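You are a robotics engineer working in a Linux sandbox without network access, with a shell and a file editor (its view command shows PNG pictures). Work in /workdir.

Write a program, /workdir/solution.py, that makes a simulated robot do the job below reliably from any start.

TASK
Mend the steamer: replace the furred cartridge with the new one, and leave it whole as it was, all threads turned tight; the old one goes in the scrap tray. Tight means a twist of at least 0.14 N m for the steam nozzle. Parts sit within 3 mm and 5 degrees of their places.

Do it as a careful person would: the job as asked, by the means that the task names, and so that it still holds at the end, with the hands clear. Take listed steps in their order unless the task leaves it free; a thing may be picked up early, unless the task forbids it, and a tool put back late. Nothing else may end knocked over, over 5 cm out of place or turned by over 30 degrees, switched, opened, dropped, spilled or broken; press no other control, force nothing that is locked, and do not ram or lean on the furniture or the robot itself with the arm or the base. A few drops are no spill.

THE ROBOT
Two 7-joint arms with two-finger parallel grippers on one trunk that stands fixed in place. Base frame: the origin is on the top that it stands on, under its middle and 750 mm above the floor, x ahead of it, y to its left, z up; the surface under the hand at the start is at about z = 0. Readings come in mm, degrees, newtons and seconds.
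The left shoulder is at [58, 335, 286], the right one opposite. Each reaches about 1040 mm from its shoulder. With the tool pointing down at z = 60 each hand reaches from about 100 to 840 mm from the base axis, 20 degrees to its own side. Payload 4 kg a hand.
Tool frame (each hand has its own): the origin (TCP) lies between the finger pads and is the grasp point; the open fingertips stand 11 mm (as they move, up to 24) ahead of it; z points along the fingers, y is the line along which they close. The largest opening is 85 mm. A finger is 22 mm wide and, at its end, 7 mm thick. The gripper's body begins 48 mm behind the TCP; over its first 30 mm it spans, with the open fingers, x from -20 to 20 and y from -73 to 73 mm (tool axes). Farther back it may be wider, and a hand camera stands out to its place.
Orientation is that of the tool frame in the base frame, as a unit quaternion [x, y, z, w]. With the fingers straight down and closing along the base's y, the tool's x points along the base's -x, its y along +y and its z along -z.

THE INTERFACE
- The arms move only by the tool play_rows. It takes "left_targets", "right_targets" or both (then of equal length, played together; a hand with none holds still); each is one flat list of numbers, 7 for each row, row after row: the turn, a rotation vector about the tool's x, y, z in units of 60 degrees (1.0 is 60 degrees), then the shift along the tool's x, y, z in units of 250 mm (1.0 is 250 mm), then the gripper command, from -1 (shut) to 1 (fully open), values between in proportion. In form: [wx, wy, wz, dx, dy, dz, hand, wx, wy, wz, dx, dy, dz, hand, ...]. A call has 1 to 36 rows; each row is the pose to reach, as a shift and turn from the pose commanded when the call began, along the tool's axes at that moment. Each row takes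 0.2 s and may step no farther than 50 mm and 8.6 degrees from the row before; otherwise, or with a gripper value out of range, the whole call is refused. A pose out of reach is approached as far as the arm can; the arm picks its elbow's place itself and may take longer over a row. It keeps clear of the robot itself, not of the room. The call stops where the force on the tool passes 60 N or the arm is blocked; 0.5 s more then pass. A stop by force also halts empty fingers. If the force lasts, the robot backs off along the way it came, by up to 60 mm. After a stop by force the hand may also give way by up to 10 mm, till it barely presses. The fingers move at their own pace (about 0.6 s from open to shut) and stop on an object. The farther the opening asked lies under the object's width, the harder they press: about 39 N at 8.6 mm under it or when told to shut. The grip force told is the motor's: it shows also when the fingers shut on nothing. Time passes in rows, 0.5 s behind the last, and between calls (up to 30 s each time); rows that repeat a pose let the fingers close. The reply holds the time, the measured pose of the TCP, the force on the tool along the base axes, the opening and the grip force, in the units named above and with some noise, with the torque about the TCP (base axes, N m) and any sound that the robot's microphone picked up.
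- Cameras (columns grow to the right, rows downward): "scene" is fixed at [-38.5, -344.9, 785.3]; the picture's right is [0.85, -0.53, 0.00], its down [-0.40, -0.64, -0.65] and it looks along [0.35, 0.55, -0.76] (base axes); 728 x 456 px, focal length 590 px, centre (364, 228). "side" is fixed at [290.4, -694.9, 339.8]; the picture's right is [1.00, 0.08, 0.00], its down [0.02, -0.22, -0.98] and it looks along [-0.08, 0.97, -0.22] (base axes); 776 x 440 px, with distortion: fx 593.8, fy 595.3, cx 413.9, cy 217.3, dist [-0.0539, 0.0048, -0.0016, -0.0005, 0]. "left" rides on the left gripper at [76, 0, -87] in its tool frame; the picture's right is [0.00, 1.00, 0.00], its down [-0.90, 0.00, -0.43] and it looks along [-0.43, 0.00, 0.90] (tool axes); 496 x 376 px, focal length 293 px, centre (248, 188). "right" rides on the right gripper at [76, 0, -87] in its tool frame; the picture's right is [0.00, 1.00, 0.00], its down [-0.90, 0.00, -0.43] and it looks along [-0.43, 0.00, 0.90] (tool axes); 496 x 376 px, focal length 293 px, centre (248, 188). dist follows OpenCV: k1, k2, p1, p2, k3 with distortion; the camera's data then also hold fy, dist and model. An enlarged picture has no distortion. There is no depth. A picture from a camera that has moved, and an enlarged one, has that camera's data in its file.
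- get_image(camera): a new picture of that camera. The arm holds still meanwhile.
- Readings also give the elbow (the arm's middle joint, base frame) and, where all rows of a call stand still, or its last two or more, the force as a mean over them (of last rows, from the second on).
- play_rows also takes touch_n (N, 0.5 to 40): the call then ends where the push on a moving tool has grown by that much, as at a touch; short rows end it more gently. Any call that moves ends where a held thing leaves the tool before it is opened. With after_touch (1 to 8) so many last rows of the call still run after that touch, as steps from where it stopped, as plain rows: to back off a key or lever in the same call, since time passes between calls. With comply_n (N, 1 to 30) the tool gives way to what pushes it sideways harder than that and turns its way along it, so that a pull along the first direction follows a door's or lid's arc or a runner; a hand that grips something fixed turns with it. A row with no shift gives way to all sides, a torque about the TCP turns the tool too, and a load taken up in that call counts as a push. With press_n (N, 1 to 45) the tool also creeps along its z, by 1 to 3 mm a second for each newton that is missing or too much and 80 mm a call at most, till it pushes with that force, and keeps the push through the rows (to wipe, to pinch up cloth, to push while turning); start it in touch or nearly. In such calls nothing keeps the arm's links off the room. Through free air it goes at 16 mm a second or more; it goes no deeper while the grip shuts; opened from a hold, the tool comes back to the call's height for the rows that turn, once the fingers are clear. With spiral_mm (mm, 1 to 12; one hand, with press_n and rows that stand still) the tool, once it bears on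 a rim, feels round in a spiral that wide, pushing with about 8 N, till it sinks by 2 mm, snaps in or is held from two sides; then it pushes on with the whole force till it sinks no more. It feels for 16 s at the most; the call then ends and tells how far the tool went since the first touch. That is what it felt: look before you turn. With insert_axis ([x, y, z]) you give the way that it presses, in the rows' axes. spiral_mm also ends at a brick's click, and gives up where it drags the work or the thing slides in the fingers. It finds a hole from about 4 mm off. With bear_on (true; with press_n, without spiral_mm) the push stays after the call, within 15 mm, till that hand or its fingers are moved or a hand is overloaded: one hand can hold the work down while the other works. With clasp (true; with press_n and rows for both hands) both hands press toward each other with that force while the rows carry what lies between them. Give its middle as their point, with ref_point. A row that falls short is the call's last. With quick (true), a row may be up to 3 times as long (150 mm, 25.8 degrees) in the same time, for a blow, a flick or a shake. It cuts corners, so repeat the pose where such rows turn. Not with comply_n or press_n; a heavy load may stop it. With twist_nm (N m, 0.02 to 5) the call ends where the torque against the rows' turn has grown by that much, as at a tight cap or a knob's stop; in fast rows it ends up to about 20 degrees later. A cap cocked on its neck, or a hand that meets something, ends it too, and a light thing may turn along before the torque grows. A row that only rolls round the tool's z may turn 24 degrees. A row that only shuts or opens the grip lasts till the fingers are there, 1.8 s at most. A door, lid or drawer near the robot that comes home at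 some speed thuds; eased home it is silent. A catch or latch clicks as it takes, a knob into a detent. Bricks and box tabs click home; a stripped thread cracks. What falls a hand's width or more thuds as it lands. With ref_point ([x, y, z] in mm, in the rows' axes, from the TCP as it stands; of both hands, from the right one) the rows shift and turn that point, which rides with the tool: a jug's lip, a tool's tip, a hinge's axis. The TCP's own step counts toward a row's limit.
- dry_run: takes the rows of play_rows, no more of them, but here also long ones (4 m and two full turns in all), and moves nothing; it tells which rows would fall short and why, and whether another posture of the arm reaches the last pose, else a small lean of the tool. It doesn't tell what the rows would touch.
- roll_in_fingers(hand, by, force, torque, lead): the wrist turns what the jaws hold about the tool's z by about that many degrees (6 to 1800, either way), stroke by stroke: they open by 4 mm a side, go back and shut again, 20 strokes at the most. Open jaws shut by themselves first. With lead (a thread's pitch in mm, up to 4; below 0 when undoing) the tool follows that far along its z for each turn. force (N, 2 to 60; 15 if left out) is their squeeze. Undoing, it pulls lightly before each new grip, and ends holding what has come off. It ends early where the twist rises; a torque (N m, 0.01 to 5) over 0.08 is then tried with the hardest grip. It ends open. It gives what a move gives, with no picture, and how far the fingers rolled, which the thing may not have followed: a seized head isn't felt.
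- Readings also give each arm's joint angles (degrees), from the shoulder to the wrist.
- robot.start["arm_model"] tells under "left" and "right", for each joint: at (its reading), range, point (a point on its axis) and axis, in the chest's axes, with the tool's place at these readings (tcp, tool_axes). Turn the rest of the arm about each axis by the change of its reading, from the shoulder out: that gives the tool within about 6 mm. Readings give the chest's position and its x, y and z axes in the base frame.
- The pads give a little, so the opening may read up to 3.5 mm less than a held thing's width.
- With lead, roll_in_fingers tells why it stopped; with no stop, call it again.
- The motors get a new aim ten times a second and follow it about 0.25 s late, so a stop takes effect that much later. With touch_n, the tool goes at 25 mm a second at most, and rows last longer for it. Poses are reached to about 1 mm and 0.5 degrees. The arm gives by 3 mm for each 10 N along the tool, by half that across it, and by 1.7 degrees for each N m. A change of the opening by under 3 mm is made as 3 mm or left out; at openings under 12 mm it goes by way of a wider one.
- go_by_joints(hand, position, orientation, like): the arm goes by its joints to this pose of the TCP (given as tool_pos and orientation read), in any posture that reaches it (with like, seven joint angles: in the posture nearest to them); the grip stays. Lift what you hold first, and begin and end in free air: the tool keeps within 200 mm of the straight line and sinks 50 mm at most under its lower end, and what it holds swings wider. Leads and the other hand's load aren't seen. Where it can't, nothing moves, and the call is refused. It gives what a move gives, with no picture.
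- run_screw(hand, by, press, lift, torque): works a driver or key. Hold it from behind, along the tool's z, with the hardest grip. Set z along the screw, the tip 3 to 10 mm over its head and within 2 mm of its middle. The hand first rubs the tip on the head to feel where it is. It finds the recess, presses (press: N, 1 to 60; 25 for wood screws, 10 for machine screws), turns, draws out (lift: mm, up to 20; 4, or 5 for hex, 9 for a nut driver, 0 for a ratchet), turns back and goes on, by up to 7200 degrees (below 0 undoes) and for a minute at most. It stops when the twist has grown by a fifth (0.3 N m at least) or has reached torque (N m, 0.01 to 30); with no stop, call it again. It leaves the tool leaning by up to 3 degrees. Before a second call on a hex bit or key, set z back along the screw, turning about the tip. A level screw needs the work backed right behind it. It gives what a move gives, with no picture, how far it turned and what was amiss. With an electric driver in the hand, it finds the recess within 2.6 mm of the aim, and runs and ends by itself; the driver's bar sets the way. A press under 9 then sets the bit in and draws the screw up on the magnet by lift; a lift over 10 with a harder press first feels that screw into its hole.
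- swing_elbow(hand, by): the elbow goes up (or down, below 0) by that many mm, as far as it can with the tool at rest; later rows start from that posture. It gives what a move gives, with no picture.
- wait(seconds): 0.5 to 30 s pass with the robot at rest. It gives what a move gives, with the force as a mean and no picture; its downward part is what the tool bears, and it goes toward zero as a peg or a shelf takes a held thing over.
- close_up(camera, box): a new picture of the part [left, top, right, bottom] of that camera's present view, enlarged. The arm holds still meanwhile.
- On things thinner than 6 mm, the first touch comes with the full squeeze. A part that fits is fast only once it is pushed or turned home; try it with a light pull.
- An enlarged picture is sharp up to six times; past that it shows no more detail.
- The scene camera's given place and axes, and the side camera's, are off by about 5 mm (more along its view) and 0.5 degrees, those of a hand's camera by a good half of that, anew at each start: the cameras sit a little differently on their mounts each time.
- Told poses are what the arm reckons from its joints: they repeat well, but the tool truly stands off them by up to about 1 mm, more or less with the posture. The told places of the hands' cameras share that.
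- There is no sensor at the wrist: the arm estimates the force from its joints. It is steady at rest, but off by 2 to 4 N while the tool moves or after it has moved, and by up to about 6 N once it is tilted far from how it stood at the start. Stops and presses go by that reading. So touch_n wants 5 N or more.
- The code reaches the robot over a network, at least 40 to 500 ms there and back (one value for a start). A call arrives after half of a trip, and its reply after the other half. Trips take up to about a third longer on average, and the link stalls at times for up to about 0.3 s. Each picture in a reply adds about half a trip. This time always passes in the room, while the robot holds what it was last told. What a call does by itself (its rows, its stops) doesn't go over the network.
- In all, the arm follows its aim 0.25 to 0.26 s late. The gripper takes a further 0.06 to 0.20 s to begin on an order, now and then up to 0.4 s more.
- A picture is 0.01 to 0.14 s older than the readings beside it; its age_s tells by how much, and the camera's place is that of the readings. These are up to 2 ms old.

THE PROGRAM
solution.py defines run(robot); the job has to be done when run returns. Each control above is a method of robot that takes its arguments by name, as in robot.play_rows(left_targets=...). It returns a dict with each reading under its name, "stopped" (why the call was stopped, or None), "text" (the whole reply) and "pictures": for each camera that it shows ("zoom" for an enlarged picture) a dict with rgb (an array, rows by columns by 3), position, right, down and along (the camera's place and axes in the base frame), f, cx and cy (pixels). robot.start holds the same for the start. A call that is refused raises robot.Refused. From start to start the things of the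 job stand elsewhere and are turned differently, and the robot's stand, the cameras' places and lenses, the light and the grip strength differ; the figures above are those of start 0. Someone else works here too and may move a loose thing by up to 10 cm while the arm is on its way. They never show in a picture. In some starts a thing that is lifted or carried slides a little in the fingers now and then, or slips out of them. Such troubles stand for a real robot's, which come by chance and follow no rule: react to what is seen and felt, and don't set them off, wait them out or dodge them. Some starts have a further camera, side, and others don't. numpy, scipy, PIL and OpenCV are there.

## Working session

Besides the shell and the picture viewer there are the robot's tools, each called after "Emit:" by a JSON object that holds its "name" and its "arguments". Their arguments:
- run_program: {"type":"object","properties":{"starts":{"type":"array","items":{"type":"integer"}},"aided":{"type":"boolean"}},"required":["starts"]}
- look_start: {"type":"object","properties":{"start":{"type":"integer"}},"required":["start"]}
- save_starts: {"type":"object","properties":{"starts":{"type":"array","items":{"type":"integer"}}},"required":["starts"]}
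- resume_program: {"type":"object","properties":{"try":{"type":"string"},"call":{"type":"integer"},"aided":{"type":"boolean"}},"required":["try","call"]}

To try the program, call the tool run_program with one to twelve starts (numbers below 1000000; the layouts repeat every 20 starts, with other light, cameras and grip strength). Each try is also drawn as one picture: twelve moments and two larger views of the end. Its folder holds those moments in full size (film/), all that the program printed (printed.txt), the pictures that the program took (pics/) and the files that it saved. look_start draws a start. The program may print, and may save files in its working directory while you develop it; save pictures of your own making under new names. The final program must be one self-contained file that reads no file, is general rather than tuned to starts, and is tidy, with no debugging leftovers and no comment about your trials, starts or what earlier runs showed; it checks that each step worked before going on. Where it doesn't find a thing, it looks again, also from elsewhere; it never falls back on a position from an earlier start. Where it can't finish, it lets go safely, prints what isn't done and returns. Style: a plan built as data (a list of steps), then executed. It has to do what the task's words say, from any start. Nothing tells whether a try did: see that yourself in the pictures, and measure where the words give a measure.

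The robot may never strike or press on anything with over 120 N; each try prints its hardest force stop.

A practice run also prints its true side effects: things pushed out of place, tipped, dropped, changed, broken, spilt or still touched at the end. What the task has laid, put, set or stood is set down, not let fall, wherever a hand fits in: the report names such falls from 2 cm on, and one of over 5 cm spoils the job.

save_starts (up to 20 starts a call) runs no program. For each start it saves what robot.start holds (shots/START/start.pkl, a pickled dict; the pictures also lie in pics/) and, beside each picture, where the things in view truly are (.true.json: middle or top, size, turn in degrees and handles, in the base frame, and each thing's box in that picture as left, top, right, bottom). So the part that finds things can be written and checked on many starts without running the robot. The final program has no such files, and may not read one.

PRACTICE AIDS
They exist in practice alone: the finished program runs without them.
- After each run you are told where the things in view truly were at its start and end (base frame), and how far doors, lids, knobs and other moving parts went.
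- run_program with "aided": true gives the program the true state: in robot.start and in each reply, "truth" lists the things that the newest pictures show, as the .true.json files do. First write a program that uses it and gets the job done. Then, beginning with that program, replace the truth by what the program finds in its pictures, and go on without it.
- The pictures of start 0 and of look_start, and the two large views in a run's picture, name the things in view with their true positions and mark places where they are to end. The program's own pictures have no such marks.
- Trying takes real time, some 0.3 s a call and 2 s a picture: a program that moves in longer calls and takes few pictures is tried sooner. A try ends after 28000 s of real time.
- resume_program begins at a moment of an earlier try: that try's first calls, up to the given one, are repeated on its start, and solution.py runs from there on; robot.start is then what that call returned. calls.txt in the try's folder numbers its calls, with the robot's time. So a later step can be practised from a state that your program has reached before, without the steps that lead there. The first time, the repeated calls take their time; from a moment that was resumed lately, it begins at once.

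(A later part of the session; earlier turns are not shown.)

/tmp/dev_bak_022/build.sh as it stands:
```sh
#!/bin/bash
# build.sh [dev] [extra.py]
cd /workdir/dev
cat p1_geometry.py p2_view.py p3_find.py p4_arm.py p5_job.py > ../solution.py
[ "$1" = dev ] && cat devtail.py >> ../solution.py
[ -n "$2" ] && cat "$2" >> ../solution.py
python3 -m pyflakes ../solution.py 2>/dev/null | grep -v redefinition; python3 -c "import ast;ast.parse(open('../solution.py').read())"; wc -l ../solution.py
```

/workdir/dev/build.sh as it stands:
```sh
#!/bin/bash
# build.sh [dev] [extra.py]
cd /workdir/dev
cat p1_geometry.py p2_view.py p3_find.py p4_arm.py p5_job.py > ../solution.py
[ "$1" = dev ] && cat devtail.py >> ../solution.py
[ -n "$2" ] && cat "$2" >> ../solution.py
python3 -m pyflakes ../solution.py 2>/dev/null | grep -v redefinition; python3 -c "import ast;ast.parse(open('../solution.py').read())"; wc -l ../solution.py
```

Emit:
{"name": "run_program", "arguments": {"starts": [2000,2101,2202,2303,2404,2505,2606,2707,2808,2909]}}

```text
start 2000: the program ran to its end; ended at 497 s after 310 calls; force stops 0; side effects: none; picture: runs/031_start2000/film.png
truly, at the start (base frame, mm): cap steamer middle [276.0, -85.0, 36.0], turned -104.0 degrees; new cartridge middle [242.0, 186.0, 43.0], turned -163.0 degrees; steam dome middle [276.0, -85.0, 105.0], turned -104.0 degrees; scrap tray top [364.0, 285.0, 4.0], turned -85.0 degrees; cap steamer leaflet middle [553.0, 40.0, 133.0], turned -94.0 degrees; scrap tray middle [364.0, 285.0, 15.0], turned -85.0 degrees; spray bottle trigger middle [587.0, -451.0, 225.0], turned to -0.0 degrees (shut 0.0, open 20.0); cartridge board middle [204.0, 167.0, 12.0], turned -118.0 degrees; box lid middle [263.0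, 508.0, 100.0], turned -88.0 degrees; spray bottle middle [600.0, -485.0, 135.0], turned -70.0 degrees; baseball cap middle [294.0, 505.0, 74.0], its own corners [[165.0, 584.0, 38.0], [165.0, 441.0, 27.0], [373.0, 430.0, 60.0], [370.0, 566.0, 82.0]], 71% lying open
truly, at the end (base frame, mm): cap steamer middle [276.0, -85.0, 36.0], turned -104.0 degrees; new cartridge middle [277.0, -84.0, 62.0], turned -179.0 degrees; steam dome middle [276.0, -85.0, 105.0], turned -106.0 degrees; furred cartridge middle [364.0, 285.0, 39.0], turned -89.0 degrees; scrap tray top [364.0, 285.0, 4.0], turned -85.0 degrees; box lid middle [263.0, 508.0, 100.0], turned -88.0 degrees; lid of the empty box middle [495.0, -665.0, 100.0], turned -92.0 degrees; baseball cap middle [294.0, 505.0, 74.0], its own corners [[165.0, 584.0, 38.0], [165.0, 441.0, 27.0], [373.0, 430.0, 60.0], [370.0, 566.0, 82.0]], 71% lying open; spray bottle trigger middle [587.0, -451.0, 225.0], turned to -0.0 degrees (shut 0.0, open 20.0); storage box middle [263.0, 508.0, 50.0], turned -88.0 degrees; lint roller roll middle [222.0, -607.0, 26.0], turned to 0.0 degrees (shut 0.0, open 360.0); baseball cap middle [272.0, 514.0, 49.0], its own corners [[123.0, 580.0, 15.0], [133.0, 430.0, 13.0], [343.0, 438.0, 15.0], [400.0, 607.0, 62.0]], 68% lying open; lint roller middle [215.0, -658.0, 26.0], turned 82.0 degrees; empty storage box middle [495.0, -665.0, 50.0], turned -92.0 degrees; sponge middle [390.0, -485.0, 16.0]; cap brush middle [209.0, -428.0, 16.0], turned -62.0 degrees
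truly, parts that move: spray bottle trigger turns from 0 (shut) to 20 (open) degrees: -0 at the start, -0 to -0 on the way, -0 at the end; lint roller roll turns from 0 (shut) to 360 (open) degrees: 0 at the start, 0 to 0 on the way, 0 at the end
The steamer is mended.

start 2101: the program ran to its end; ended at 564 s after 330 calls; force stops 0; side effects: none; picture: runs/031_start2101/film.png
truly, at the start (base frame, mm): cap steamer middle [196.0, -19.0, 36.0], turned -120.0 degrees; new cartridge middle [116.0, 237.0, 17.0], turned -85.0 degrees; steam dome middle [196.0, -19.0, 105.0], turned -120.0 degrees; scrap tray top [315.0, 299.0, 4.0], turned -94.0 degrees; cap steamer leaflet middle [558.0, 91.0, 133.0], turned -90.0 degrees; scrap tray middle [315.0, 299.0, 15.0], turned -94.0 degrees; box lid middle [263.0, 508.0, 100.0], turned -88.0 degrees; baseball cap middle [294.0, 505.0, 74.0], its own corners [[165.0, 584.0, 38.0], [165.0, 441.0, 27.0], [373.0, 430.0, 60.0], [370.0, 566.0, 82.0]], 71% lying open; storage box middle [263.0, 508.0, 50.0], turned -88.0 degrees; cartridge board middle [225.0, 176.0, 12.0], turned -83.0 degrees; baseball cap middle [272.0, 514.0, 49.0], its own corners [[123.0, 580.0, 15.0], [133.0, 430.0, 13.0], [343.0, 438.0, 15.0], [400.0, 607.0, 62.0]], 68% lying open
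truly, at the end (base frame, mm): cap steamer middle [196.0, -19.0, 36.0], turned -120.0 degrees; new cartridge middle [196.0, -20.0, 62.0], turned 1.0 degrees; steam dome middle [196.0, -19.0, 105.0], turned -120.0 degrees; furred cartridge middle [316.0, 298.0, 39.0], turned -119.0 degrees; scrap tray top [315.0, 299.0, 4.0], turned -94.0 degrees; box lid middle [263.0, 508.0, 100.0], turned -88.0 degrees; lid of the empty box middle [495.0, -665.0, 100.0], turned -92.0 degrees; baseball cap middle [294.0, 505.0, 74.0], its own corners [[165.0, 584.0, 38.0], [165.0, 441.0, 27.0], [373.0, 430.0, 60.0], [370.0, 566.0, 82.0]], 71% lying open; storage box middle [263.0, 508.0, 50.0], turned -88.0 degrees; lint roller roll middle [222.0, -607.0, 26.0], turned to 0.0 degrees (shut 0.0, open 360.0); baseball cap middle [272.0, 514.0, 49.0], its own corners [[123.0, 580.0, 15.0], [133.0, 430.0, 13.0], [343.0, 438.0, 15.0], [400.0, 607.0, 62.0]], 68% lying open; lint roller middle [215.0, -658.0, 26.0], turned 82.0 degrees; empty storage box middle [495.0, -665.0, 50.0], turned -92.0 degrees; sponge middle [390.0, -485.0, 16.0]; cap brush middle [209.0, -428.0, 16.0], turned -62.0 degrees; spray bottle middle [600.0, -485.0, 135.0], turned -70.0 degrees
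truly, parts that move: lint roller roll turns from 0 (shut) to 360 (open) degrees: 0 at the start, 0 to 0 on the way, 0 at the end
The steamer is mended.

start 2202: the program ran to its end; ended at 476 s after 305 calls; force stops 0; side effects: none; picture: runs/031_start2202/film.png
truly, at the start (base frame, mm): cap steamer middle [261.0, -8.0, 36.0], turned -38.0 degrees; new cartridge middle [243.0, 222.0, 43.0], turned -104.0 degrees; steam dome middle [261.0, -8.0, 105.0], turned -38.0 degrees; scrap tray top [360.0, 241.0, 4.0], turned -88.0 degrees; scrap tray middle [360.0, 241.0, 15.0], turned -88.0 degrees; cap steamer leaflet middle [562.0, 100.0, 133.0], turned -87.0 degrees; cartridge board middle [243.0, 222.0, 12.0], turned -104.0 degrees; box lid middle [263.0, 508.0, 100.0], turned -88.0 degrees; baseball cap middle [294.0, 505.0, 74.0], its own corners [[165.0, 584.0, 38.0], [165.0, 441.0, 27.0], [373.0, 430.0, 60.0], [370.0, 566.0, 82.0]], 71% lying open; storage box middle [263.0, 508.0, 50.0], turned -88.0 degrees; baseball cap middle [272.0, 514.0, 49.0], its own corners [[123.0, 580.0, 15.0], [133.0, 430.0, 13.0], [343.0, 438.0, 15.0], [400.0, 607.0, 62.0]], 68% lying open
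truly, at the end (base frame, mm): cap steamer middle [261.0, -8.0, 36.0], turned -38.0 degrees; new cartridge middle [262.0, -7.0, 62.0], turned -117.0 degrees; steam dome middle [261.0, -8.0, 105.0], turned -40.0 degrees; furred cartridge middle [361.0, 241.0, 39.0], turned -34.0 degrees; scrap tray top [360.0, 241.0, 4.0], turned -88.0 degrees; box lid middle [263.0, 508.0, 100.0], turned -88.0 degrees; lid of the empty box middle [495.0, -665.0, 100.0], turned -92.0 degrees; baseball cap middle [294.0, 505.0, 74.0], its own corners [[165.0, 584.0, 38.0], [165.0, 441.0, 27.0], [373.0, 430.0, 60.0], [370.0, 566.0, 82.0]], 71% lying open; storage box middle [263.0, 508.0, 50.0], turned -88.0 degrees; lint roller roll middle [222.0, -607.0, 26.0], turned to 0.0 degrees (shut 0.0, open 360.0); baseball cap middle [272.0, 514.0, 49.0], its own corners [[123.0, 580.0, 15.0], [133.0, 430.0, 13.0], [343.0, 438.0, 15.0], [400.0, 607.0, 62.0]], 68% lying open; lint roller middle [215.0, -658.0, 26.0], turned 82.0 degrees; empty storage box middle [495.0, -665.0, 50.0], turned -92.0 degrees; sponge middle [390.0, -485.0, 16.0]; cap brush middle [209.0, -428.0, 16.0], turned -62.0 degrees; spray bottle middle [600.0, -485.0, 135.0], turned -70.0 degrees
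truly, parts that move: lint roller roll turns from 0 (shut) to 360 (open) degrees: 0 at the start, 0 to 0 on the way, 0 at the end
The steamer is mended.

start 2303: the program ran to its end; ended at 563 s after 338 calls; force stops 0; side effects: none; picture: runs/031_start2303/film.png
truly, at the start (base frame, mm): cap steamer middle [257.0, -61.0, 36.0], turned -94.0 degrees; new cartridge middle [294.0, 150.0, 17.0], turned 85.0 degrees; steam dome middle [257.0, -61.0, 105.0], turned -94.0 degrees; scrap tray top [367.0, 302.0, 4.0], turned -78.0 degrees; spray bottle trigger middle [587.0, -451.0, 225.0], turned to -0.0 degrees (shut 0.0, open 20.0); cap steamer leaflet middle [567.0, 41.0, 133.0], turned -93.0 degrees; spray bottle middle [600.0, -485.0, 135.0], turned -70.0 degrees; scrap tray middle [367.0, 302.0, 15.0], turned -78.0 degrees; sponge middle [390.0, -485.0, 16.0]; cartridge board middle [197.0, 181.0, 12.0], turned -97.0 degrees; box lid middle [263.0, 508.0, 100.0], turned -88.0 degrees
truly, at the end (base frame, mm): cap steamer middle [257.0, -60.0, 36.0], turned -94.0 degrees; new cartridge middle [258.0, -61.0, 62.0], turned 54.0 degrees; steam dome middle [257.0, -60.0, 105.0], turned -96.0 degrees; furred cartridge middle [368.0, 301.0, 39.0], turned -38.0 degrees; scrap tray top [367.0, 302.0, 4.0], turned -78.0 degrees; box lid middle [263.0, 508.0, 100.0], turned -88.0 degrees; lid of the empty box middle [495.0, -665.0, 100.0], turned -92.0 degrees; spray bottle trigger middle [587.0, -451.0, 225.0], turned to -0.0 degrees (shut 0.0, open 20.0); baseball cap middle [294.0, 505.0, 74.0], its own corners [[165.0, 584.0, 38.0], [165.0, 441.0, 27.0], [373.0, 430.0, 60.0], [370.0, 566.0, 82.0]], 71% lying open; storage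 box middle [263.0, 508.0, 50.0], turned -88.0 degrees; lint roller roll middle [222.0, -607.0, 26.0], turned to 0.0 degrees (shut 0.0, open 360.0); baseball cap middle [272.0, 514.0, 49.0], its own corners [[123.0, 580.0, 15.0], [133.0, 430.0, 13.0], [343.0, 438.0, 15.0], [400.0, 607.0, 62.0]], 68% lying open; lint roller middle [215.0, -658.0, 26.0], turned 82.0 degrees; empty storage box middle [495.0, -665.0, 50.0], turned -92.0 degrees; sponge middle [390.0, -485.0, 16.0]; spray bottle middle [600.0, -485.0, 135.0], turned -70.0 degrees
truly, parts that move: spray bottle trigger turns from 0 (shut) to 20 (open) degrees: -0 at the start, -0 to -0 on the way, -0 at the end; lint roller roll turns from 0 (shut) to 360 (open) degrees: 0 at the start, 0 to 0 on the way, 0 at the end
The steamer is mended.

start 2404: the program ran to its end; ended at 475 s after 307 calls; force stops 0; side effects: none; picture: runs/031_start2404/film.png
truly, at the start (base frame, mm): cap steamer middle [313.0, -14.0, 36.0], turned -54.0 degrees; new cartridge middle [256.0, 245.0, 43.0], turned 20.0 degrees; steam dome middle [313.0, -14.0, 105.0], turned -54.0 degrees; scrap tray top [368.0, 268.0, 4.0], turned -85.0 degrees; cap steamer leaflet middle [569.0, 14.0, 133.0], turned -88.0 degrees; scrap tray middle [368.0, 268.0, 15.0], turned -85.0 degrees; box lid middle [263.0, 508.0, 100.0], turned -88.0 degrees; spray bottle trigger middle [587.0, -451.0, 225.0], turned to -0.0 degrees (shut 0.0, open 20.0); baseball cap middle [294.0, 505.0, 74.0], its own corners [[165.0, 584.0, 38.0], [165.0, 441.0, 27.0], [373.0, 430.0, 60.0], [370.0, 566.0, 82.0]], 71% lying open; storage box middle [263.0, 508.0, 50.0], turned -88.0 degrees; baseball cap middle [272.0, 514.0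, 49.0], its own corners [[123.0, 580.0, 15.0], [133.0, 430.0, 13.0], [343.0, 438.0, 15.0], [400.0, 607.0, 62.0]], 68% lying open; cartridge board middle [224.0, 216.0, 12.0], turned -93.0 degrees; spray bottle middle [600.0, -485.0, 135.0], turned -70.0 degrees
truly, at the end (base frame, mm): cap steamer middle [313.0, -14.0, 36.0], turned -54.0 degrees; new cartridge middle [314.0, -13.0, 62.0], turned 0.0 degrees; steam dome middle [313.0, -14.0, 105.0], turned -54.0 degrees; furred cartridge middle [369.0, 269.0, 39.0], turned -43.0 degrees; scrap tray top [368.0, 268.0, 4.0], turned -85.0 degrees; box lid middle [263.0, 508.0, 100.0], turned -88.0 degrees; lid of the empty box middle [495.0, -665.0, 100.0], turned -92.0 degrees; baseball cap middle [294.0, 505.0, 74.0], its own corners [[165.0, 584.0, 38.0], [165.0, 441.0, 27.0], [373.0, 430.0, 60.0], [370.0, 566.0, 82.0]], 71% lying open; spray bottle trigger middle [587.0, -451.0, 225.0], turned to -0.0 degrees (shut 0.0, open 20.0); storage box middle [263.0, 508.0, 50.0], turned -88.0 degrees; lint roller roll middle [222.0, -607.0, 26.0], turned to 0.0 degrees (shut 0.0, open 360.0); baseball cap middle [272.0, 514.0, 49.0], its own corners [[123.0, 580.0, 15.0], [133.0, 430.0, 13.0], [343.0, 438.0, 15.0], [400.0, 607.0, 62.0]], 68% lying open; lint roller middle [215.0, -658.0, 26.0], turned 82.0 degrees; empty storage box middle [495.0, -665.0, 50.0], turned -92.0 degrees; sponge middle [390.0, -485.0, 16.0]; cap brush middle [209.0, -428.0, 16.0], turned -62.0 degrees
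truly, parts that move: spray bottle trigger turns from 0 (shut) to 20 (open) degrees: -0 at the start, -0 to -0 on the way, -0 at the end; lint roller roll turns from 0 (shut) to 360 (open) degrees: 0 at the start, 0 to 0 on the way, 0 at the end
The steamer is mended.

start 2505: the program ran to its end; ended at 580 s after 314 calls; force stops 0; side effects: none; picture: runs/031_start2505/film.png
truly, at the start (base frame, mm): cap steamer middle [275.0, -15.0, 36.0], turned -49.0 degrees; new cartridge middle [226.0, 261.0, 43.0], turned -95.0 degrees; steam dome middle [275.0, -15.0, 105.0], turned -49.0 degrees; scrap tray top [356.0, 299.0, 4.0], turned -73.0 degrees; cap steamer leaflet middle [542.0, 64.0, 133.0], turned -90.0 degrees; box lid middle [263.0, 558.0, 100.0], turned -88.0 degrees; scrap tray middle [356.0, 299.0, 15.0], turned -73.0 degrees; spray bottle trigger middle [587.0, -401.0, 225.0], turned to -0.0 degrees (shut 0.0, open 20.0); baseball cap middle [294.0, 555.0, 74.0], its own corners [[165.0, 634.0, 38.0], [165.0, 491.0, 27.0], [373.0, 480.0, 60.0], [370.0, 616.0, 82.0]], 71% lying open; storage box middle [263.0, 558.0, 50.0], turned -88.0 degrees; baseball cap middle [272.0, 564.0, 49.0], its own corners [[123.0, 630.0, 15.0], [133.0, 480.0, 13.0], [343.0, 488.0, 15.0], [400.0, 657.0, 62.0]], 68% lying open
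truly, at the end (base frame, mm): cap steamer middle [275.0, -15.0, 36.0], turned -49.0 degrees; new cartridge middle [276.0, -14.0, 62.0], turned -114.0 degrees; steam dome middle [275.0, -15.0, 105.0], turned -49.0 degrees; furred cartridge middle [357.0, 298.0, 39.0], turned -41.0 degrees; scrap tray top [356.0, 299.0, 4.0], turned -73.0 degrees; box lid middle [263.0, 558.0, 100.0], turned -88.0 degrees; lid of the empty box middle [495.0, -615.0, 100.0], turned -92.0 degrees; baseball cap middle [294.0, 555.0, 74.0], its own corners [[165.0, 634.0, 38.0], [165.0, 491.0, 27.0], [373.0, 480.0, 60.0], [370.0, 616.0, 82.0]], 71% lying open; storage box middle [263.0, 558.0, 50.0], turned -88.0 degrees; baseball cap middle [272.0, 564.0, 49.0], its own corners [[123.0, 630.0, 15.0], [133.0, 480.0, 13.0], [343.0, 488.0, 15.0], [400.0, 657.0, 62.0]], 68% lying open; spray bottle trigger middle [587.0, -401.0, 225.0], turned to -0.0 degrees (shut 0.0, open 20.0); lint roller middle [215.0, -608.0, 26.0], turned 82.0 degrees; lint roller roll middle [222.0, -557.0, 26.0], turned to 0.0 degrees (shut 0.0, open 360.0); empty storage box middle [495.0, -615.0, 50.0], turned -92.0 degrees; sponge middle [390.0, -435.0, 16.0]; spray bottle middle [600.0, -435.0, 135.0], turned -70.0 degrees
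truly, parts that move: spray bottle trigger turns from 0 (shut) to 20 (open) degrees: -0 at the start, -0 to -0 on the way, -0 at the end; lint roller roll turns from 0 (shut) to 360 (open) degrees: 0 at the start, 0 to 0 on the way, 0 at the end
The steamer is mended.

start 2606: the program ran to its end; ended at 533 s after 333 calls; force stops 0; side effects: none; picture: runs/031_start2606/film.png
truly, at the start (base frame, mm): cap steamer middle [226.0, 10.0, 36.0], turned -102.0 degrees; new cartridge middle [252.0, 169.0, 17.0], turned -124.0 degrees; steam dome middle [226.0, 10.0, 105.0], turned -102.0 degrees; scrap tray top [358.0, 285.0, 4.0], turned -73.0 degrees; cap steamer leaflet middle [570.0, -23.0, 133.0], turned -94.0 degrees; box lid middle [263.0, 508.0, 100.0], turned -88.0 degrees; baseball cap middle [294.0, 505.0, 74.0], its own corners [[165.0, 584.0, 38.0], [165.0, 441.0, 27.0], [373.0, 430.0, 60.0], [370.0, 566.0, 82.0]], 71% lying open; storage box middle [263.0, 508.0, 50.0], turned -88.0 degrees; baseball cap middle [272.0, 514.0, 49.0], its own corners [[123.0, 580.0, 15.0], [133.0, 430.0, 13.0], [343.0, 438.0, 15.0], [400.0, 607.0, 62.0]], 68% lying open; scrap tray middle [358.0, 285.0, 15.0], turned -73.0 degrees; cartridge board middle [180.0, 228.0, 12.0], turned -124.0 degrees
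truly, at the end (base frame, mm): cap steamer middle [226.0, 9.0, 36.0], turned -102.0 degrees; new cartridge middle [227.0, 9.0, 62.0], turned -179.0 degrees; steam dome middle [226.0, 9.0, 105.0], turned -103.0 degrees; furred cartridge middle [358.0, 284.0, 39.0], turned -103.0 degrees; scrap tray top [358.0, 285.0, 4.0], turned -73.0 degrees; box lid middle [263.0, 508.0, 100.0], turned -88.0 degrees; lid of the empty box middle [495.0, -665.0, 100.0], turned -92.0 degrees; baseball cap middle [294.0, 505.0, 74.0], its own corners [[165.0, 584.0, 38.0], [165.0, 441.0, 27.0], [373.0, 430.0, 60.0], [370.0, 566.0, 82.0]], 71% lying open; storage box middle [263.0, 508.0, 50.0], turned -88.0 degrees; baseball cap middle [272.0, 514.0, 49.0], its own corners [[123.0, 580.0, 15.0], [133.0, 430.0, 13.0], [343.0, 438.0, 15.0], [400.0, 607.0, 62.0]], 68% lying open; lint roller roll middle [222.0, -607.0, 26.0], turned to 0.0 degrees (shut 0.0, open 360.0); lint roller middle [215.0, -658.0, 26.0], turned 82.0 degrees; empty storage box middle [495.0, -665.0, 50.0], turned -92.0 degrees; sponge middle [390.0, -485.0, 16.0]; cap brush middle [209.0, -428.0, 16.0], turned -62.0 degrees; spray bottle middle [600.0, -485.0, 135.0], turned -70.0 degrees
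truly, parts that move: lint roller roll turns from 0 (shut) to 360 (open) degrees: 0 at the start, 0 to 0 on the way, 0 at the end
The steamer is mended.

start 2707: the program ran to its end; ended at 828 s after 442 calls; force stops 0; side effects: none; picture: runs/031_start2707/film.png
truly, at the start (base frame, mm): cap steamer middle [295.0, -56.0, 36.0], turned -73.0 degrees; new cartridge middle [192.0, 238.0, 43.0], turned 153.0 degrees; steam dome middle [295.0, -56.0, 105.0], turned -73.0 degrees; scrap tray top [377.0, 274.0, 4.0], turned -96.0 degrees; cap steamer leaflet middle [558.0, -30.0, 133.0], turned -96.0 degrees; scrap tray middle [377.0, 274.0, 15.0], turned -96.0 degrees; spray bottle trigger middle [587.0, -451.0, 225.0], turned to -0.0 degrees (shut 0.0, open 20.0); cartridge board middle [231.0, 222.0, 12.0], turned -64.0 degrees; box lid middle [263.0, 508.0, 100.0], turned -88.0 degrees; spray bottle middle [600.0, -485.0, 135.0], turned -70.0 degrees; baseball cap middle [294.0, 505.0, 74.0], its own corners [[165.0, 584.0, 38.0], [165.0, 441.0, 27.0], [373.0, 430.0, 60.0], [370.0, 566.0, 82.0]], 71% lying open; sponge middle [390.0, -485.0, 16.0]; storage box middle [263.0, 508.0, 50.0], turned -88.0 degrees
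truly, at the end (base frame, mm): cap steamer middle [295.0, -56.0, 36.0], turned -73.0 degrees; new cartridge middle [296.0, -57.0, 62.0], turned 147.0 degrees; steam dome middle [295.0, -56.0, 105.0], turned -71.0 degrees; furred cartridge middle [377.0, 273.0, 39.0], turned -60.0 degrees; scrap tray top [377.0, 274.0, 4.0], turned -96.0 degrees; box lid middle [263.0, 508.0, 100.0], turned -88.0 degrees; lid of the empty box middle [495.0, -665.0, 100.0], turned -92.0 degrees; baseball cap middle [294.0, 505.0, 74.0], its own corners [[165.0, 584.0, 38.0], [165.0, 441.0, 27.0], [373.0, 430.0, 60.0], [370.0, 566.0, 82.0]], 71% lying open; spray bottle trigger middle [587.0, -451.0, 225.0], turned to -0.0 degrees (shut 0.0, open 20.0); storage box middle [263.0, 508.0, 50.0], turned -88.0 degrees; lint roller roll middle [222.0, -607.0, 26.0], turned to 0.0 degrees (shut 0.0, open 360.0); baseball cap middle [272.0, 514.0, 49.0], its own corners [[123.0, 580.0, 15.0], [133.0, 430.0, 13.0], [343.0, 438.0, 15.0], [400.0, 607.0, 62.0]], 68% lying open; lint roller middle [215.0, -658.0, 26.0], turned 82.0 degrees; empty storage box middle [495.0, -665.0, 50.0], turned -92.0 degrees; sponge middle [390.0, -485.0, 16.0]; cap brush middle [209.0, -428.0, 16.0], turned -62.0 degrees
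truly, parts that move: spray bottle trigger turns from 0 (shut) to 20 (open) degrees: -0 at the start, -0 to -0 on the way, -0 at the end; lint roller roll turns from 0 (shut) to 360 (open) degrees: 0 at the start, 0 to 0 on the way, 0 at the end
push the new cartridge home: the new cartridge has slipped out of the fingers
push the new cartridge home: there is no room to set down the new cartridge
draw back: the new cartridge has slipped out of the fingers
The steamer is mended.

start 2808: the program ran to its end; ended at 900 s after 612 calls; force stops 0; side effects: none; picture: runs/031_start2808/film.png
truly, at the start (base frame, mm): cap steamer middle [248.0, -69.0, 36.0], turned -127.0 degrees; new cartridge middle [299.0, 211.0, 33.0], turned -58.0 degrees; steam dome middle [248.0, -69.0, 105.0], turned -127.0 degrees; scrap tray top [370.0, 256.0, 4.0], turned -85.0 degrees; cap steamer leaflet middle [542.0, 85.0, 133.0], turned -91.0 degrees; scrap tray middle [370.0, 256.0, 15.0], turned -85.0 degrees; box lid middle [263.0, 508.0, 100.0], turned -88.0 degrees; cartridge board middle [225.0, 198.0, 12.0], turned -92.0 degrees; baseball cap middle [294.0, 505.0, 74.0], its own corners [[165.0, 584.0, 38.0], [165.0, 441.0, 27.0], [373.0, 430.0, 60.0], [370.0, 566.0, 82.0]], 71% lying open; storage box middle [263.0, 508.0, 50.0], turned -88.0 degrees; baseball cap middle [272.0, 514.0, 49.0], its own corners [[123.0, 580.0, 15.0], [133.0, 430.0, 13.0], [343.0, 438.0, 15.0], [400.0, 607.0, 62.0]], 68% lying open; spray bottle trigger middle [587.0, -451.0, 225.0], turned to -0.0 degrees (shut 0.0, open 20.0)
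truly, at the end (base frame, mm): cap steamer middle [248.0, -69.0, 36.0], turned -127.0 degrees; new cartridge middle [187.0, 391.0, 17.0], turned 92.0 degrees; steam nozzle middle [171.0, 69.0, 26.0], turned -150.0 degrees; steam dome middle [330.0, -311.0, 53.0], turned -127.0 degrees; furred cartridge middle [371.0, 255.0, 39.0], turned -92.0 degrees; scrap tray top [370.0, 256.0, 4.0], turned -85.0 degrees; box lid middle [264.0, 508.0, 100.0], turned -88.0 degrees; lid of the empty box middle [495.0, -665.0, 100.0], turned -92.0 degrees; baseball cap middle [294.0, 505.0, 74.0], its own corners [[166.0, 585.0, 37.0], [166.0, 441.0, 26.0], [374.0, 430.0, 60.0], [371.0, 566.0, 83.0]], 71% lying open; spray bottle trigger middle [587.0, -451.0, 225.0], turned to -0.0 degrees (shut 0.0, open 20.0); storage box middle [264.0, 508.0, 50.0], turned -88.0 degrees; lint roller roll middle [222.0, -607.0, 26.0], turned to 0.0 degrees (shut 0.0, open 360.0); baseball cap middle [273.0, 514.0, 49.0], its own corners [[124.0, 579.0, 15.0], [134.0, 430.0, 12.0], [345.0, 439.0, 15.0], [401.0, 607.0, 62.0]], 69% lying open; lint roller middle [215.0, -658.0, 26.0], turned 82.0 degrees; empty storage box middle [495.0, -665.0, 50.0], turned -92.0 degrees; sponge middle [390.0, -485.0, 16.0]
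truly, parts that move: spray bottle trigger turns from 0 (shut) to 20 (open) degrees: -0 at the start, -0 to -0 on the way, -0 at the end; lint roller roll turns from 0 (shut) to 360 (open) degrees: 0 at the start, 0 to 0 on the way, 0 at the end
put the old cartridge in the scrap tray: the old cartridge has slipped out of the fingers
put the old cartridge in the scrap tray: the old cartridge has been moved
push the new cartridge home: the new cartridge has slipped out of the fingers
push the new cartridge home: something is in the way of the left arm
push the new cartridge home: something is in the way of the left arm
push the new cartridge home: something is in the way of the left arm
push the new cartridge home: something is in the way of the left arm
push the new cartridge home: something is in the way of the left arm
push the new cartridge home: something is in the way of the left arm
push the new cartridge home: something is in the way of the left arm
Not done: push the new cartridge home; screw the nozzle on tight; press the dome on; see that the old cartridge is still in the tray; take the hands away

start 2909: the program ran to its end; ended at 534 s after 314 calls; force stops 0; side effects: none; picture: runs/031_start2909/film.png
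truly, at the start (base frame, mm): cap steamer middle [230.0, 21.0, 36.0], turned -131.0 degrees; new cartridge middle [184.0, 339.0, 43.0], turned 114.0 degrees; steam dome middle [230.0, 21.0, 105.0], turned -131.0 degrees; scrap tray top [356.0, 359.0, 4.0], turned -84.0 degrees; box lid middle [263.0, 608.0, 100.0], turned -88.0 degrees; baseball cap middle [294.0, 605.0, 74.0], its own corners [[165.0, 684.0, 38.0], [165.0, 541.0, 27.0], [373.0, 530.0, 60.0], [370.0, 666.0, 82.0]], 71% lying open; storage box middle [263.0, 608.0, 50.0], turned -88.0 degrees; cap steamer leaflet middle [571.0, 150.0, 133.0], turned -86.0 degrees; scrap tray middle [356.0, 359.0, 15.0], turned -84.0 degrees; baseball cap middle [272.0, 614.0, 49.0], its own corners [[123.0, 680.0, 15.0], [133.0, 530.0, 13.0], [343.0, 538.0, 15.0], [400.0, 707.0, 62.0]], 68% lying open; spray bottle trigger middle [587.0, -351.0, 225.0], turned to -0.0 degrees (shut 0.0, open 20.0)
truly, at the end (base frame, mm): cap steamer middle [229.0, 22.0, 36.0], turned -131.0 degrees; new cartridge middle [230.0, 22.0, 62.0], turned 145.0 degrees; steam dome middle [229.0, 22.0, 105.0], turned -131.0 degrees; furred cartridge middle [356.0, 358.0, 39.0], turned -66.0 degrees; scrap tray top [356.0, 359.0, 4.0], turned -84.0 degrees; box lid middle [263.0, 608.0, 100.0], turned -88.0 degrees; baseball cap middle [294.0, 605.0, 74.0], its own corners [[165.0, 684.0, 38.0], [165.0, 541.0, 27.0], [373.0, 530.0, 60.0], [370.0, 666.0, 82.0]], 71% lying open; lid of the empty box middle [495.0, -565.0, 100.0], turned -92.0 degrees; storage box middle [263.0, 608.0, 50.0], turned -88.0 degrees; baseball cap middle [272.0, 614.0, 49.0], its own corners [[123.0, 680.0, 15.0], [133.0, 530.0, 13.0], [343.0, 538.0, 15.0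], [400.0, 707.0, 62.0]], 68% lying open; lint roller middle [215.0, -558.0, 26.0], turned 82.0 degrees; empty storage box middle [495.0, -565.0, 50.0], turned -92.0 degrees; lint roller roll middle [222.0, -507.0, 26.0], turned to 0.0 degrees (shut 0.0, open 360.0); spray bottle trigger middle [587.0, -351.0, 225.0], turned to -0.0 degrees (shut 0.0, open 20.0); sponge middle [390.0, -385.0, 16.0]
truly, parts that move: spray bottle trigger turns from 0 (shut) to 20 (open) degrees: -0 at the start, -0 to -0 on the way, -0 at the end; lint roller roll turns from 0 (shut) to 360 (open) degrees: 0 at the start, 0 to 0 on the way, 0 at the end
The steamer is mended.
```

View /workdir/runs/031_start2808/film.png

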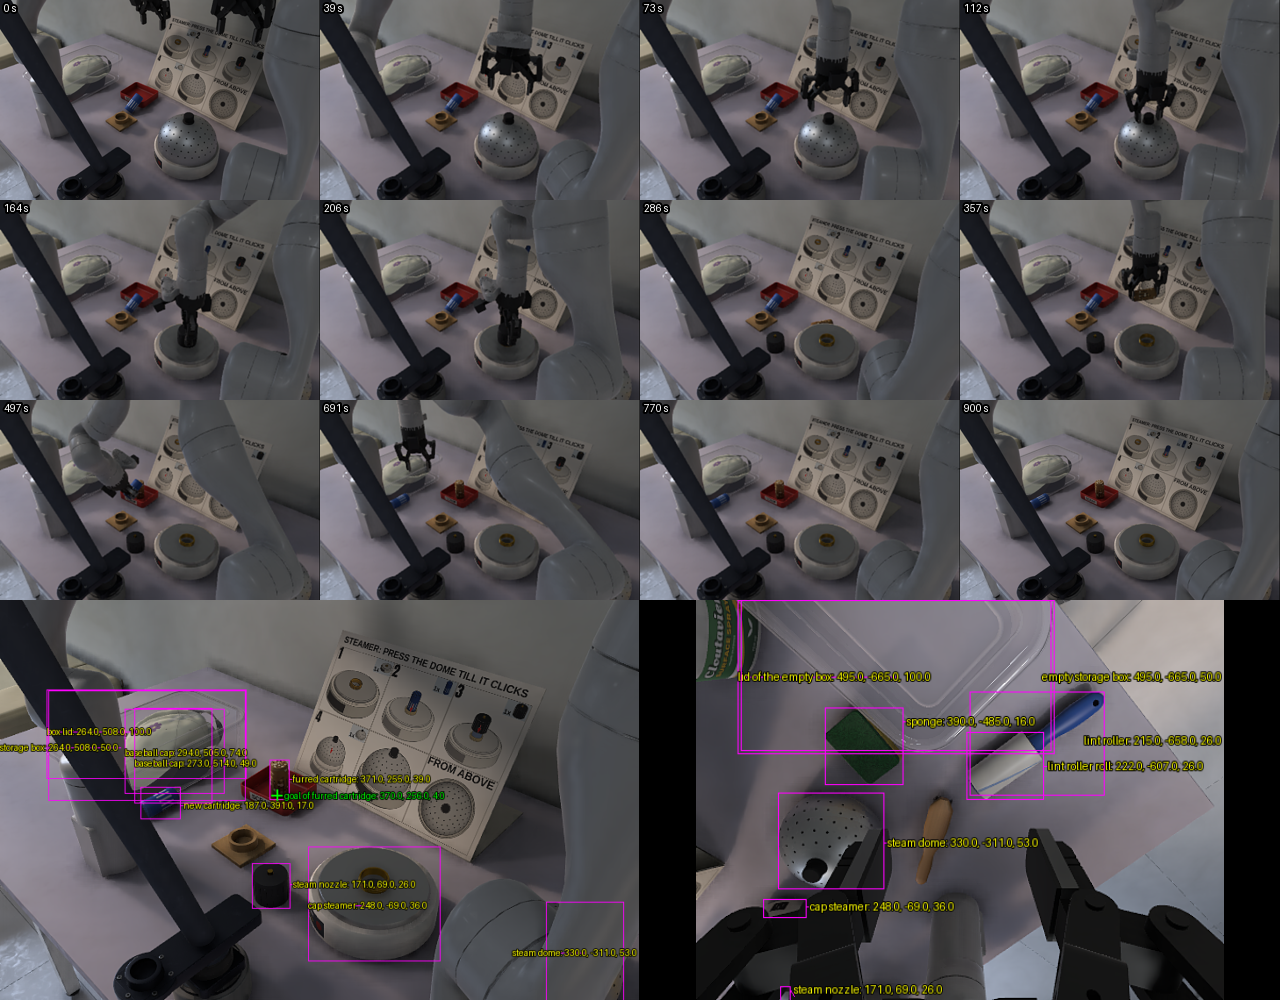

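```bash
cd /workdir/runs/031_start2808; ls; wc -l calls.txt; sed -n 225,300p calls.txt | cut -c1-200
```

```text
calls.txt
film
film.png
pics
printed.txt
solution.py
612 calls.txt
225 434.6 s play_rows
226 435.0 s get_image
227 435.6 s close_up
228 436.3 s dry_run
229 437.6 s play_rows
230 437.9 s close_up
231 439.2 s play_rows
232 444.2 s play_rows
233 447.9 s play_rows
234 449.8 s play_rows
235 451.2 s play_rows
236 453.1 s play_rows
237 453.6 s dry_run
238 454.8 s play_rows
239 455.2 s close_up
240 455.7 s get_image
241 457.9 s play_rows
242 462.2 s play_rows
243 462.7 s dry_run
244 470.8 s play_rows
245 473.7 s play_rows
246 474.1 s close_up
247 474.9 s dry_run
248 475.2 s dry_run
249 475.5 s dry_run
250 475.9 s dry_run
251 476.3 s dry_run
252 480.0 s play_rows
253 483.5 s play_rows
254 483.8 s close_up
255 485.0 s play_rows
256 488.8 s play_rows
257 489.1 s close_up
258 491.2 s play_rows
259 493.7 s play_rows
260 496.7 s play_rows
261 498.9 s play_rows
262 500.7 s play_rows
263 502.2 s play_rows
264 504.1 s play_rows
265 504.4 s get_image
266 509.7 s play_rows
267 512.6 s play_rows
268 513.0 s get_image
269 513.6 s close_up
270 514.3 s dry_run
271 514.6 s dry_run
272 514.9 s dry_run
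273 515.4 s dry_run
274 515.7 s dry_run
275 516.0 s dry_run
276 516.5 s dry_run
277 516.9 s dry_run
278 517.2 s dry_run
279 517.5 s dry_run
280 517.9 s dry_run
281 518.2 s dry_run
282 518.6 s dry_run
283 518.9 s dry_run
284 519.3 s dry_run
285 519.7 s dry_run
286 520.1 s dry_run
287 520.5 s dry_run
288 525.6 s play_rows
289 525.9 s close_up
290 526.6 s dry_run
291 527.0 s dry_run
292 527.5 s dry_run
293 527.9 s dry_run
294 528.3 s dry_run
295 528.7 s dry_run
296 529.0 s dry_run
297 529.5 s dry_run
298 529.9 s dry_run
299 530.2 s dry_run
300 530.5 s dry_run
```

```bash
cd /workdir/dev; cp ../solution.py /tmp/solution_clean_031.py; rm -rf /tmp/dev_bak_031; mkdir /tmp/dev_bak_031; cp p*.py /tmp/dev_bak_031; ./build.sh dev; cat inj.py; cat i5.py; cat hd.py; cd ../runs/031_start2808; ls pics | grep png | tr '\n' ' '
```

```text
1622 ../solution.py

# ======== development: let a part fall on its way
_rng = np.random.default_rng()
_DROPS = []
_init0 = Job.__init__
def _init(self, robot):
    global _job
    _init0(self, robot); _job = self
    _DROPS[:] = [list(d) for d in _choose_drops(_rng)]
    LOG("DROPS", [(d[0].name, *d[1:]) for d in _DROPS])
Job.__init__ = _init
_play1 = Arm.play
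def _play_drop(self, poses, **o):
    for d in _DROPS:
        part, step, dist = d
        if self.held is part and (not o or dist < 0 and "press_n" not in o) and len(poses) > 1 and step in _where():
            base = _job.poses[BASE].foot
            pts = [self.position] + [p for p, _ in poses]
            r = [apart(p, base) - dist for p in pts]
            if dist < 0:
                if max(apart(p, base) for p in pts) > 8: continue
                r = [p[2] - self.hold.foot[2] + dist for p in pts]
            for i in range(len(poses)):
                if r[i] * r[i + 1] <= 0 and r[i] != r[i + 1]:
                    _DROPS.remove(d)
                    s = r[i] / (r[i] - r[i + 1])
                    _play1(self, poses[:i] + [(pts[i] + s * (pts[i + 1] - pts[i]), poses[i][1])])
                    LOG("!!!!! TROUBLE INJECT", part.name, dist)
                    self.grip(min(part.width + 15, 85)); self.grip(0.0)
                    LOG("!!!!! TROUBLE INJECT did not fall")
                    return True
    return _play1(self, poses, **o)
Arm.play = _play_drop
def _choose_drops(rng):
    return []
_grasps0 = Job.grasps
_deny = {}
def _grasps(self, part, pose, roll):
    if abs(pose.tilt - 90) < 25 and apart(_deny.setdefault(part, pose.foot), pose.foot) < 20:
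        return []
    return _grasps0(self, part, pose, roll)
Job.grasps = _grasps
def _choose_drops(rng):
    return [(NOZZLE, "screw_on", 30.0)]
exec(open('/workdir/dev/off.py').read().replace("os.path.dirname(os.path.abspath(__file__))","'/workdir/dev'"))
000_left.png 000_right.png 000_scene.png 000_side.png 009_left.png 010_zoom.png 011_zoom.png 013_zoom.png 017_left.png 018_zoom.png 023_zoom.png 025_zoom.png 028_zoom.png 032_zoom.png 034_zoom.png 044_zoom.png 046_zoom.png 049_zoom.png 053_zoom.png 055_zoom.png 058_right.png 059_zoom.png 061_right.png 064_right.png 069_zoom.png 072_zoom.png 076_zoom.png 083_zoom.png 086_zoom.png 095_zoom.png 099_zoom.png 102_zoom.png 106_zoom.png 138_zoom.png 142_zoom.png 150_zoom.png 155_zoom.png 158_zoom.png 161_zoom.png 172_right.png 173_zoom.png 178_left.png 179_zoom.png 180_zoom.png 181_zoom.png 182_zoom.png 186_left.png 187_zoom.png 192_zoom.png 195_zoom.png 202_right.png 203_zoom.png 204_zoom.png 205_zoom.png 208_right.png 209_zoom.png 214_zoom.png 217_zoom.png 223_zoom.png 226_zoom.png 238_zoom.png 241_zoom.png 247_zoom.png 254_zoom.png 265_left.png 266_zoom.png 269_zoom.png 279_zoom.png 280_left.png 287_zoom.png 295_zoom.png 298_zoom.png 307_right.png 310_right.png 311_zoom.png 332_zoom.png 380_zoom.png 429_zoom.png 480_zoom.png 530_zoom.png 582_zoom.png 633_zoom.png 
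```

Emit:
{"name": "run_program", "arguments": {"starts": [2707,2808], "aided": true}}

```text
start 2707: the program ran to its end; ended at 605 s after 312 calls; force stops 0; side effects: none; picture: runs/032_start2707/film.png
truly, at the start (base frame, mm): cap steamer middle [295.0, -56.0, 36.0], turned -73.0 degrees; new cartridge middle [192.0, 238.0, 43.0], turned 153.0 degrees; steam dome middle [295.0, -56.0, 105.0], turned -73.0 degrees; scrap tray top [377.0, 274.0, 4.0], turned -96.0 degrees; cap steamer leaflet middle [558.0, -30.0, 133.0], turned -96.0 degrees; scrap tray middle [377.0, 274.0, 15.0], turned -96.0 degrees; spray bottle trigger middle [587.0, -451.0, 225.0], turned to -0.0 degrees (shut 0.0, open 20.0); cartridge board middle [231.0, 222.0, 12.0], turned -64.0 degrees; box lid middle [263.0, 508.0, 100.0], turned -88.0 degrees; spray bottle middle [600.0, -485.0, 135.0], turned -70.0 degrees; baseball cap middle [294.0, 505.0, 74.0], its own corners [[165.0, 584.0, 38.0], [165.0, 441.0, 27.0], [373.0, 430.0, 60.0], [370.0, 566.0, 82.0]], 71% lying open; sponge middle [390.0, -485.0, 16.0]; storage box middle [263.0, 508.0, 50.0], turned -88.0 degrees
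truly, at the end (base frame, mm): cap steamer middle [295.0, -56.0, 36.0], turned -73.0 degrees; new cartridge middle [296.0, -55.0, 62.0], turned 129.0 degrees; steam dome middle [295.0, -56.0, 105.0], turned -75.0 degrees; furred cartridge middle [377.0, 273.0, 39.0], turned -59.0 degrees; scrap tray top [377.0, 274.0, 4.0], turned -96.0 degrees; box lid middle [263.0, 508.0, 100.0], turned -88.0 degrees; lid of the empty box middle [495.0, -665.0, 100.0], turned -92.0 degrees; baseball cap middle [294.0, 505.0, 74.0], its own corners [[165.0, 584.0, 38.0], [165.0, 441.0, 27.0], [373.0, 430.0, 60.0], [370.0, 566.0, 82.0]], 71% lying open; spray bottle trigger middle [587.0, -451.0, 225.0], turned to -0.0 degrees (shut 0.0, open 20.0); storage box middle [263.0, 508.0, 50.0], turned -88.0 degrees; lint roller roll middle [222.0, -607.0, 26.0], turned to 0.0 degrees (shut 0.0, open 360.0); baseball cap middle [272.0, 514.0, 49.0], its own corners [[123.0, 580.0, 15.0], [133.0, 430.0, 13.0], [343.0, 438.0, 15.0], [400.0, 607.0, 62.0]], 68% lying open; lint roller middle [215.0, -658.0, 26.0], turned 82.0 degrees; empty storage box middle [495.0, -665.0, 50.0], turned -92.0 degrees; sponge middle [390.0, -485.0, 16.0]; cap brush middle [209.0, -428.0, 16.0], turned -62.0 degrees
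truly, parts that move: spray bottle trigger turns from 0 (shut) to 20 (open) degrees: -0 at the start, -0 to -0 on the way, -0 at the end; lint roller roll turns from 0 (shut) to 360 (open) degrees: 0 at the start, 0 to 0 on the way, 0 at the end
The steamer is mended.

start 2808: the program ran to its end; ended at 177 s after 107 calls; force stops 0; side effects: steam dome is still touched; picture: runs/032_start2808/film.png
truly, at the start (base frame, mm): cap steamer middle [248.0, -69.0, 36.0], turned -127.0 degrees; new cartridge middle [299.0, 211.0, 33.0], turned -58.0 degrees; steam dome middle [248.0, -69.0, 105.0], turned -127.0 degrees; scrap tray top [370.0, 256.0, 4.0], turned -85.0 degrees; cap steamer leaflet middle [542.0, 85.0, 133.0], turned -91.0 degrees; scrap tray middle [370.0, 256.0, 15.0], turned -85.0 degrees; box lid middle [263.0, 508.0, 100.0], turned -88.0 degrees; cartridge board middle [225.0, 198.0, 12.0], turned -92.0 degrees; baseball cap middle [294.0, 505.0, 74.0], its own corners [[165.0, 584.0, 38.0], [165.0, 441.0, 27.0], [373.0, 430.0, 60.0], [370.0, 566.0, 82.0]], 71% lying open; storage box middle [263.0, 508.0, 50.0], turned -88.0 degrees; baseball cap middle [272.0, 514.0, 49.0], its own corners [[123.0, 580.0, 15.0], [133.0, 430.0, 13.0], [343.0, 438.0, 15.0], [400.0, 607.0, 62.0]], 68% lying open; spray bottle trigger middle [587.0, -451.0, 225.0], turned to -0.0 degrees (shut 0.0, open 20.0)
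truly, at the end (base frame, mm): cap steamer middle [248.0, -69.0, 36.0], turned -127.0 degrees; new cartridge middle [299.0, 211.0, 33.0], turned -58.0 degrees; steam nozzle middle [248.0, -69.0, 86.0], turned -127.0 degrees; steam dome middle [248.0, -69.0, 278.0], turned -129.0 degrees; scrap tray top [370.0, 256.0, 4.0], turned -85.0 degrees; box lid middle [263.0, 508.0, 100.0], turned -88.0 degrees; baseball cap middle [294.0, 505.0, 74.0], its own corners [[165.0, 584.0, 38.0], [165.0, 441.0, 27.0], [373.0, 430.0, 60.0], [370.0, 566.0, 82.0]], 71% lying open; storage box middle [263.0, 508.0, 50.0], turned -88.0 degrees; baseball cap middle [272.0, 514.0, 49.0], its own corners [[123.0, 580.0, 15.0], [133.0, 430.0, 13.0], [343.0, 438.0, 15.0], [400.0, 607.0, 62.0]], 68% lying open; cap steamer leaflet middle [542.0, 85.0, 133.0], turned -91.0 degrees; cartridge board middle [225.0, 198.0, 12.0], turned -92.0 degrees
truly, parts that move: spray bottle trigger turns from 0 (shut) to 20 (open) degrees: -0 at the start, -0 to -0 on the way, -0 at the end; lint roller roll turns from 0 (shut) to 360 (open) degrees: 0 at the start, 0 to 0 on the way, 0 at the end
set the dome aside: the dome has slipped out of the fingers
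set the dome aside: the dome has slipped out of the fingers
set the dome aside: there is no room to set down the dome
set the dome aside: there is no room to set down the dome
set the dome aside: there is no room to set down the dome
set the dome aside: there is no room to set down the dome
set the dome aside: there is no room to set down the dome
set the dome aside: there is no room to set down the dome
let go: there is no room to set down the dome
Not done: set the dome aside; unscrew the nozzle; set the nozzle aside; put the old cartridge in the scrap tray; push the new cartridge home; screw the nozzle on tight; press the dome on; see that the old cartridge is still in the tray; take the hands away
```

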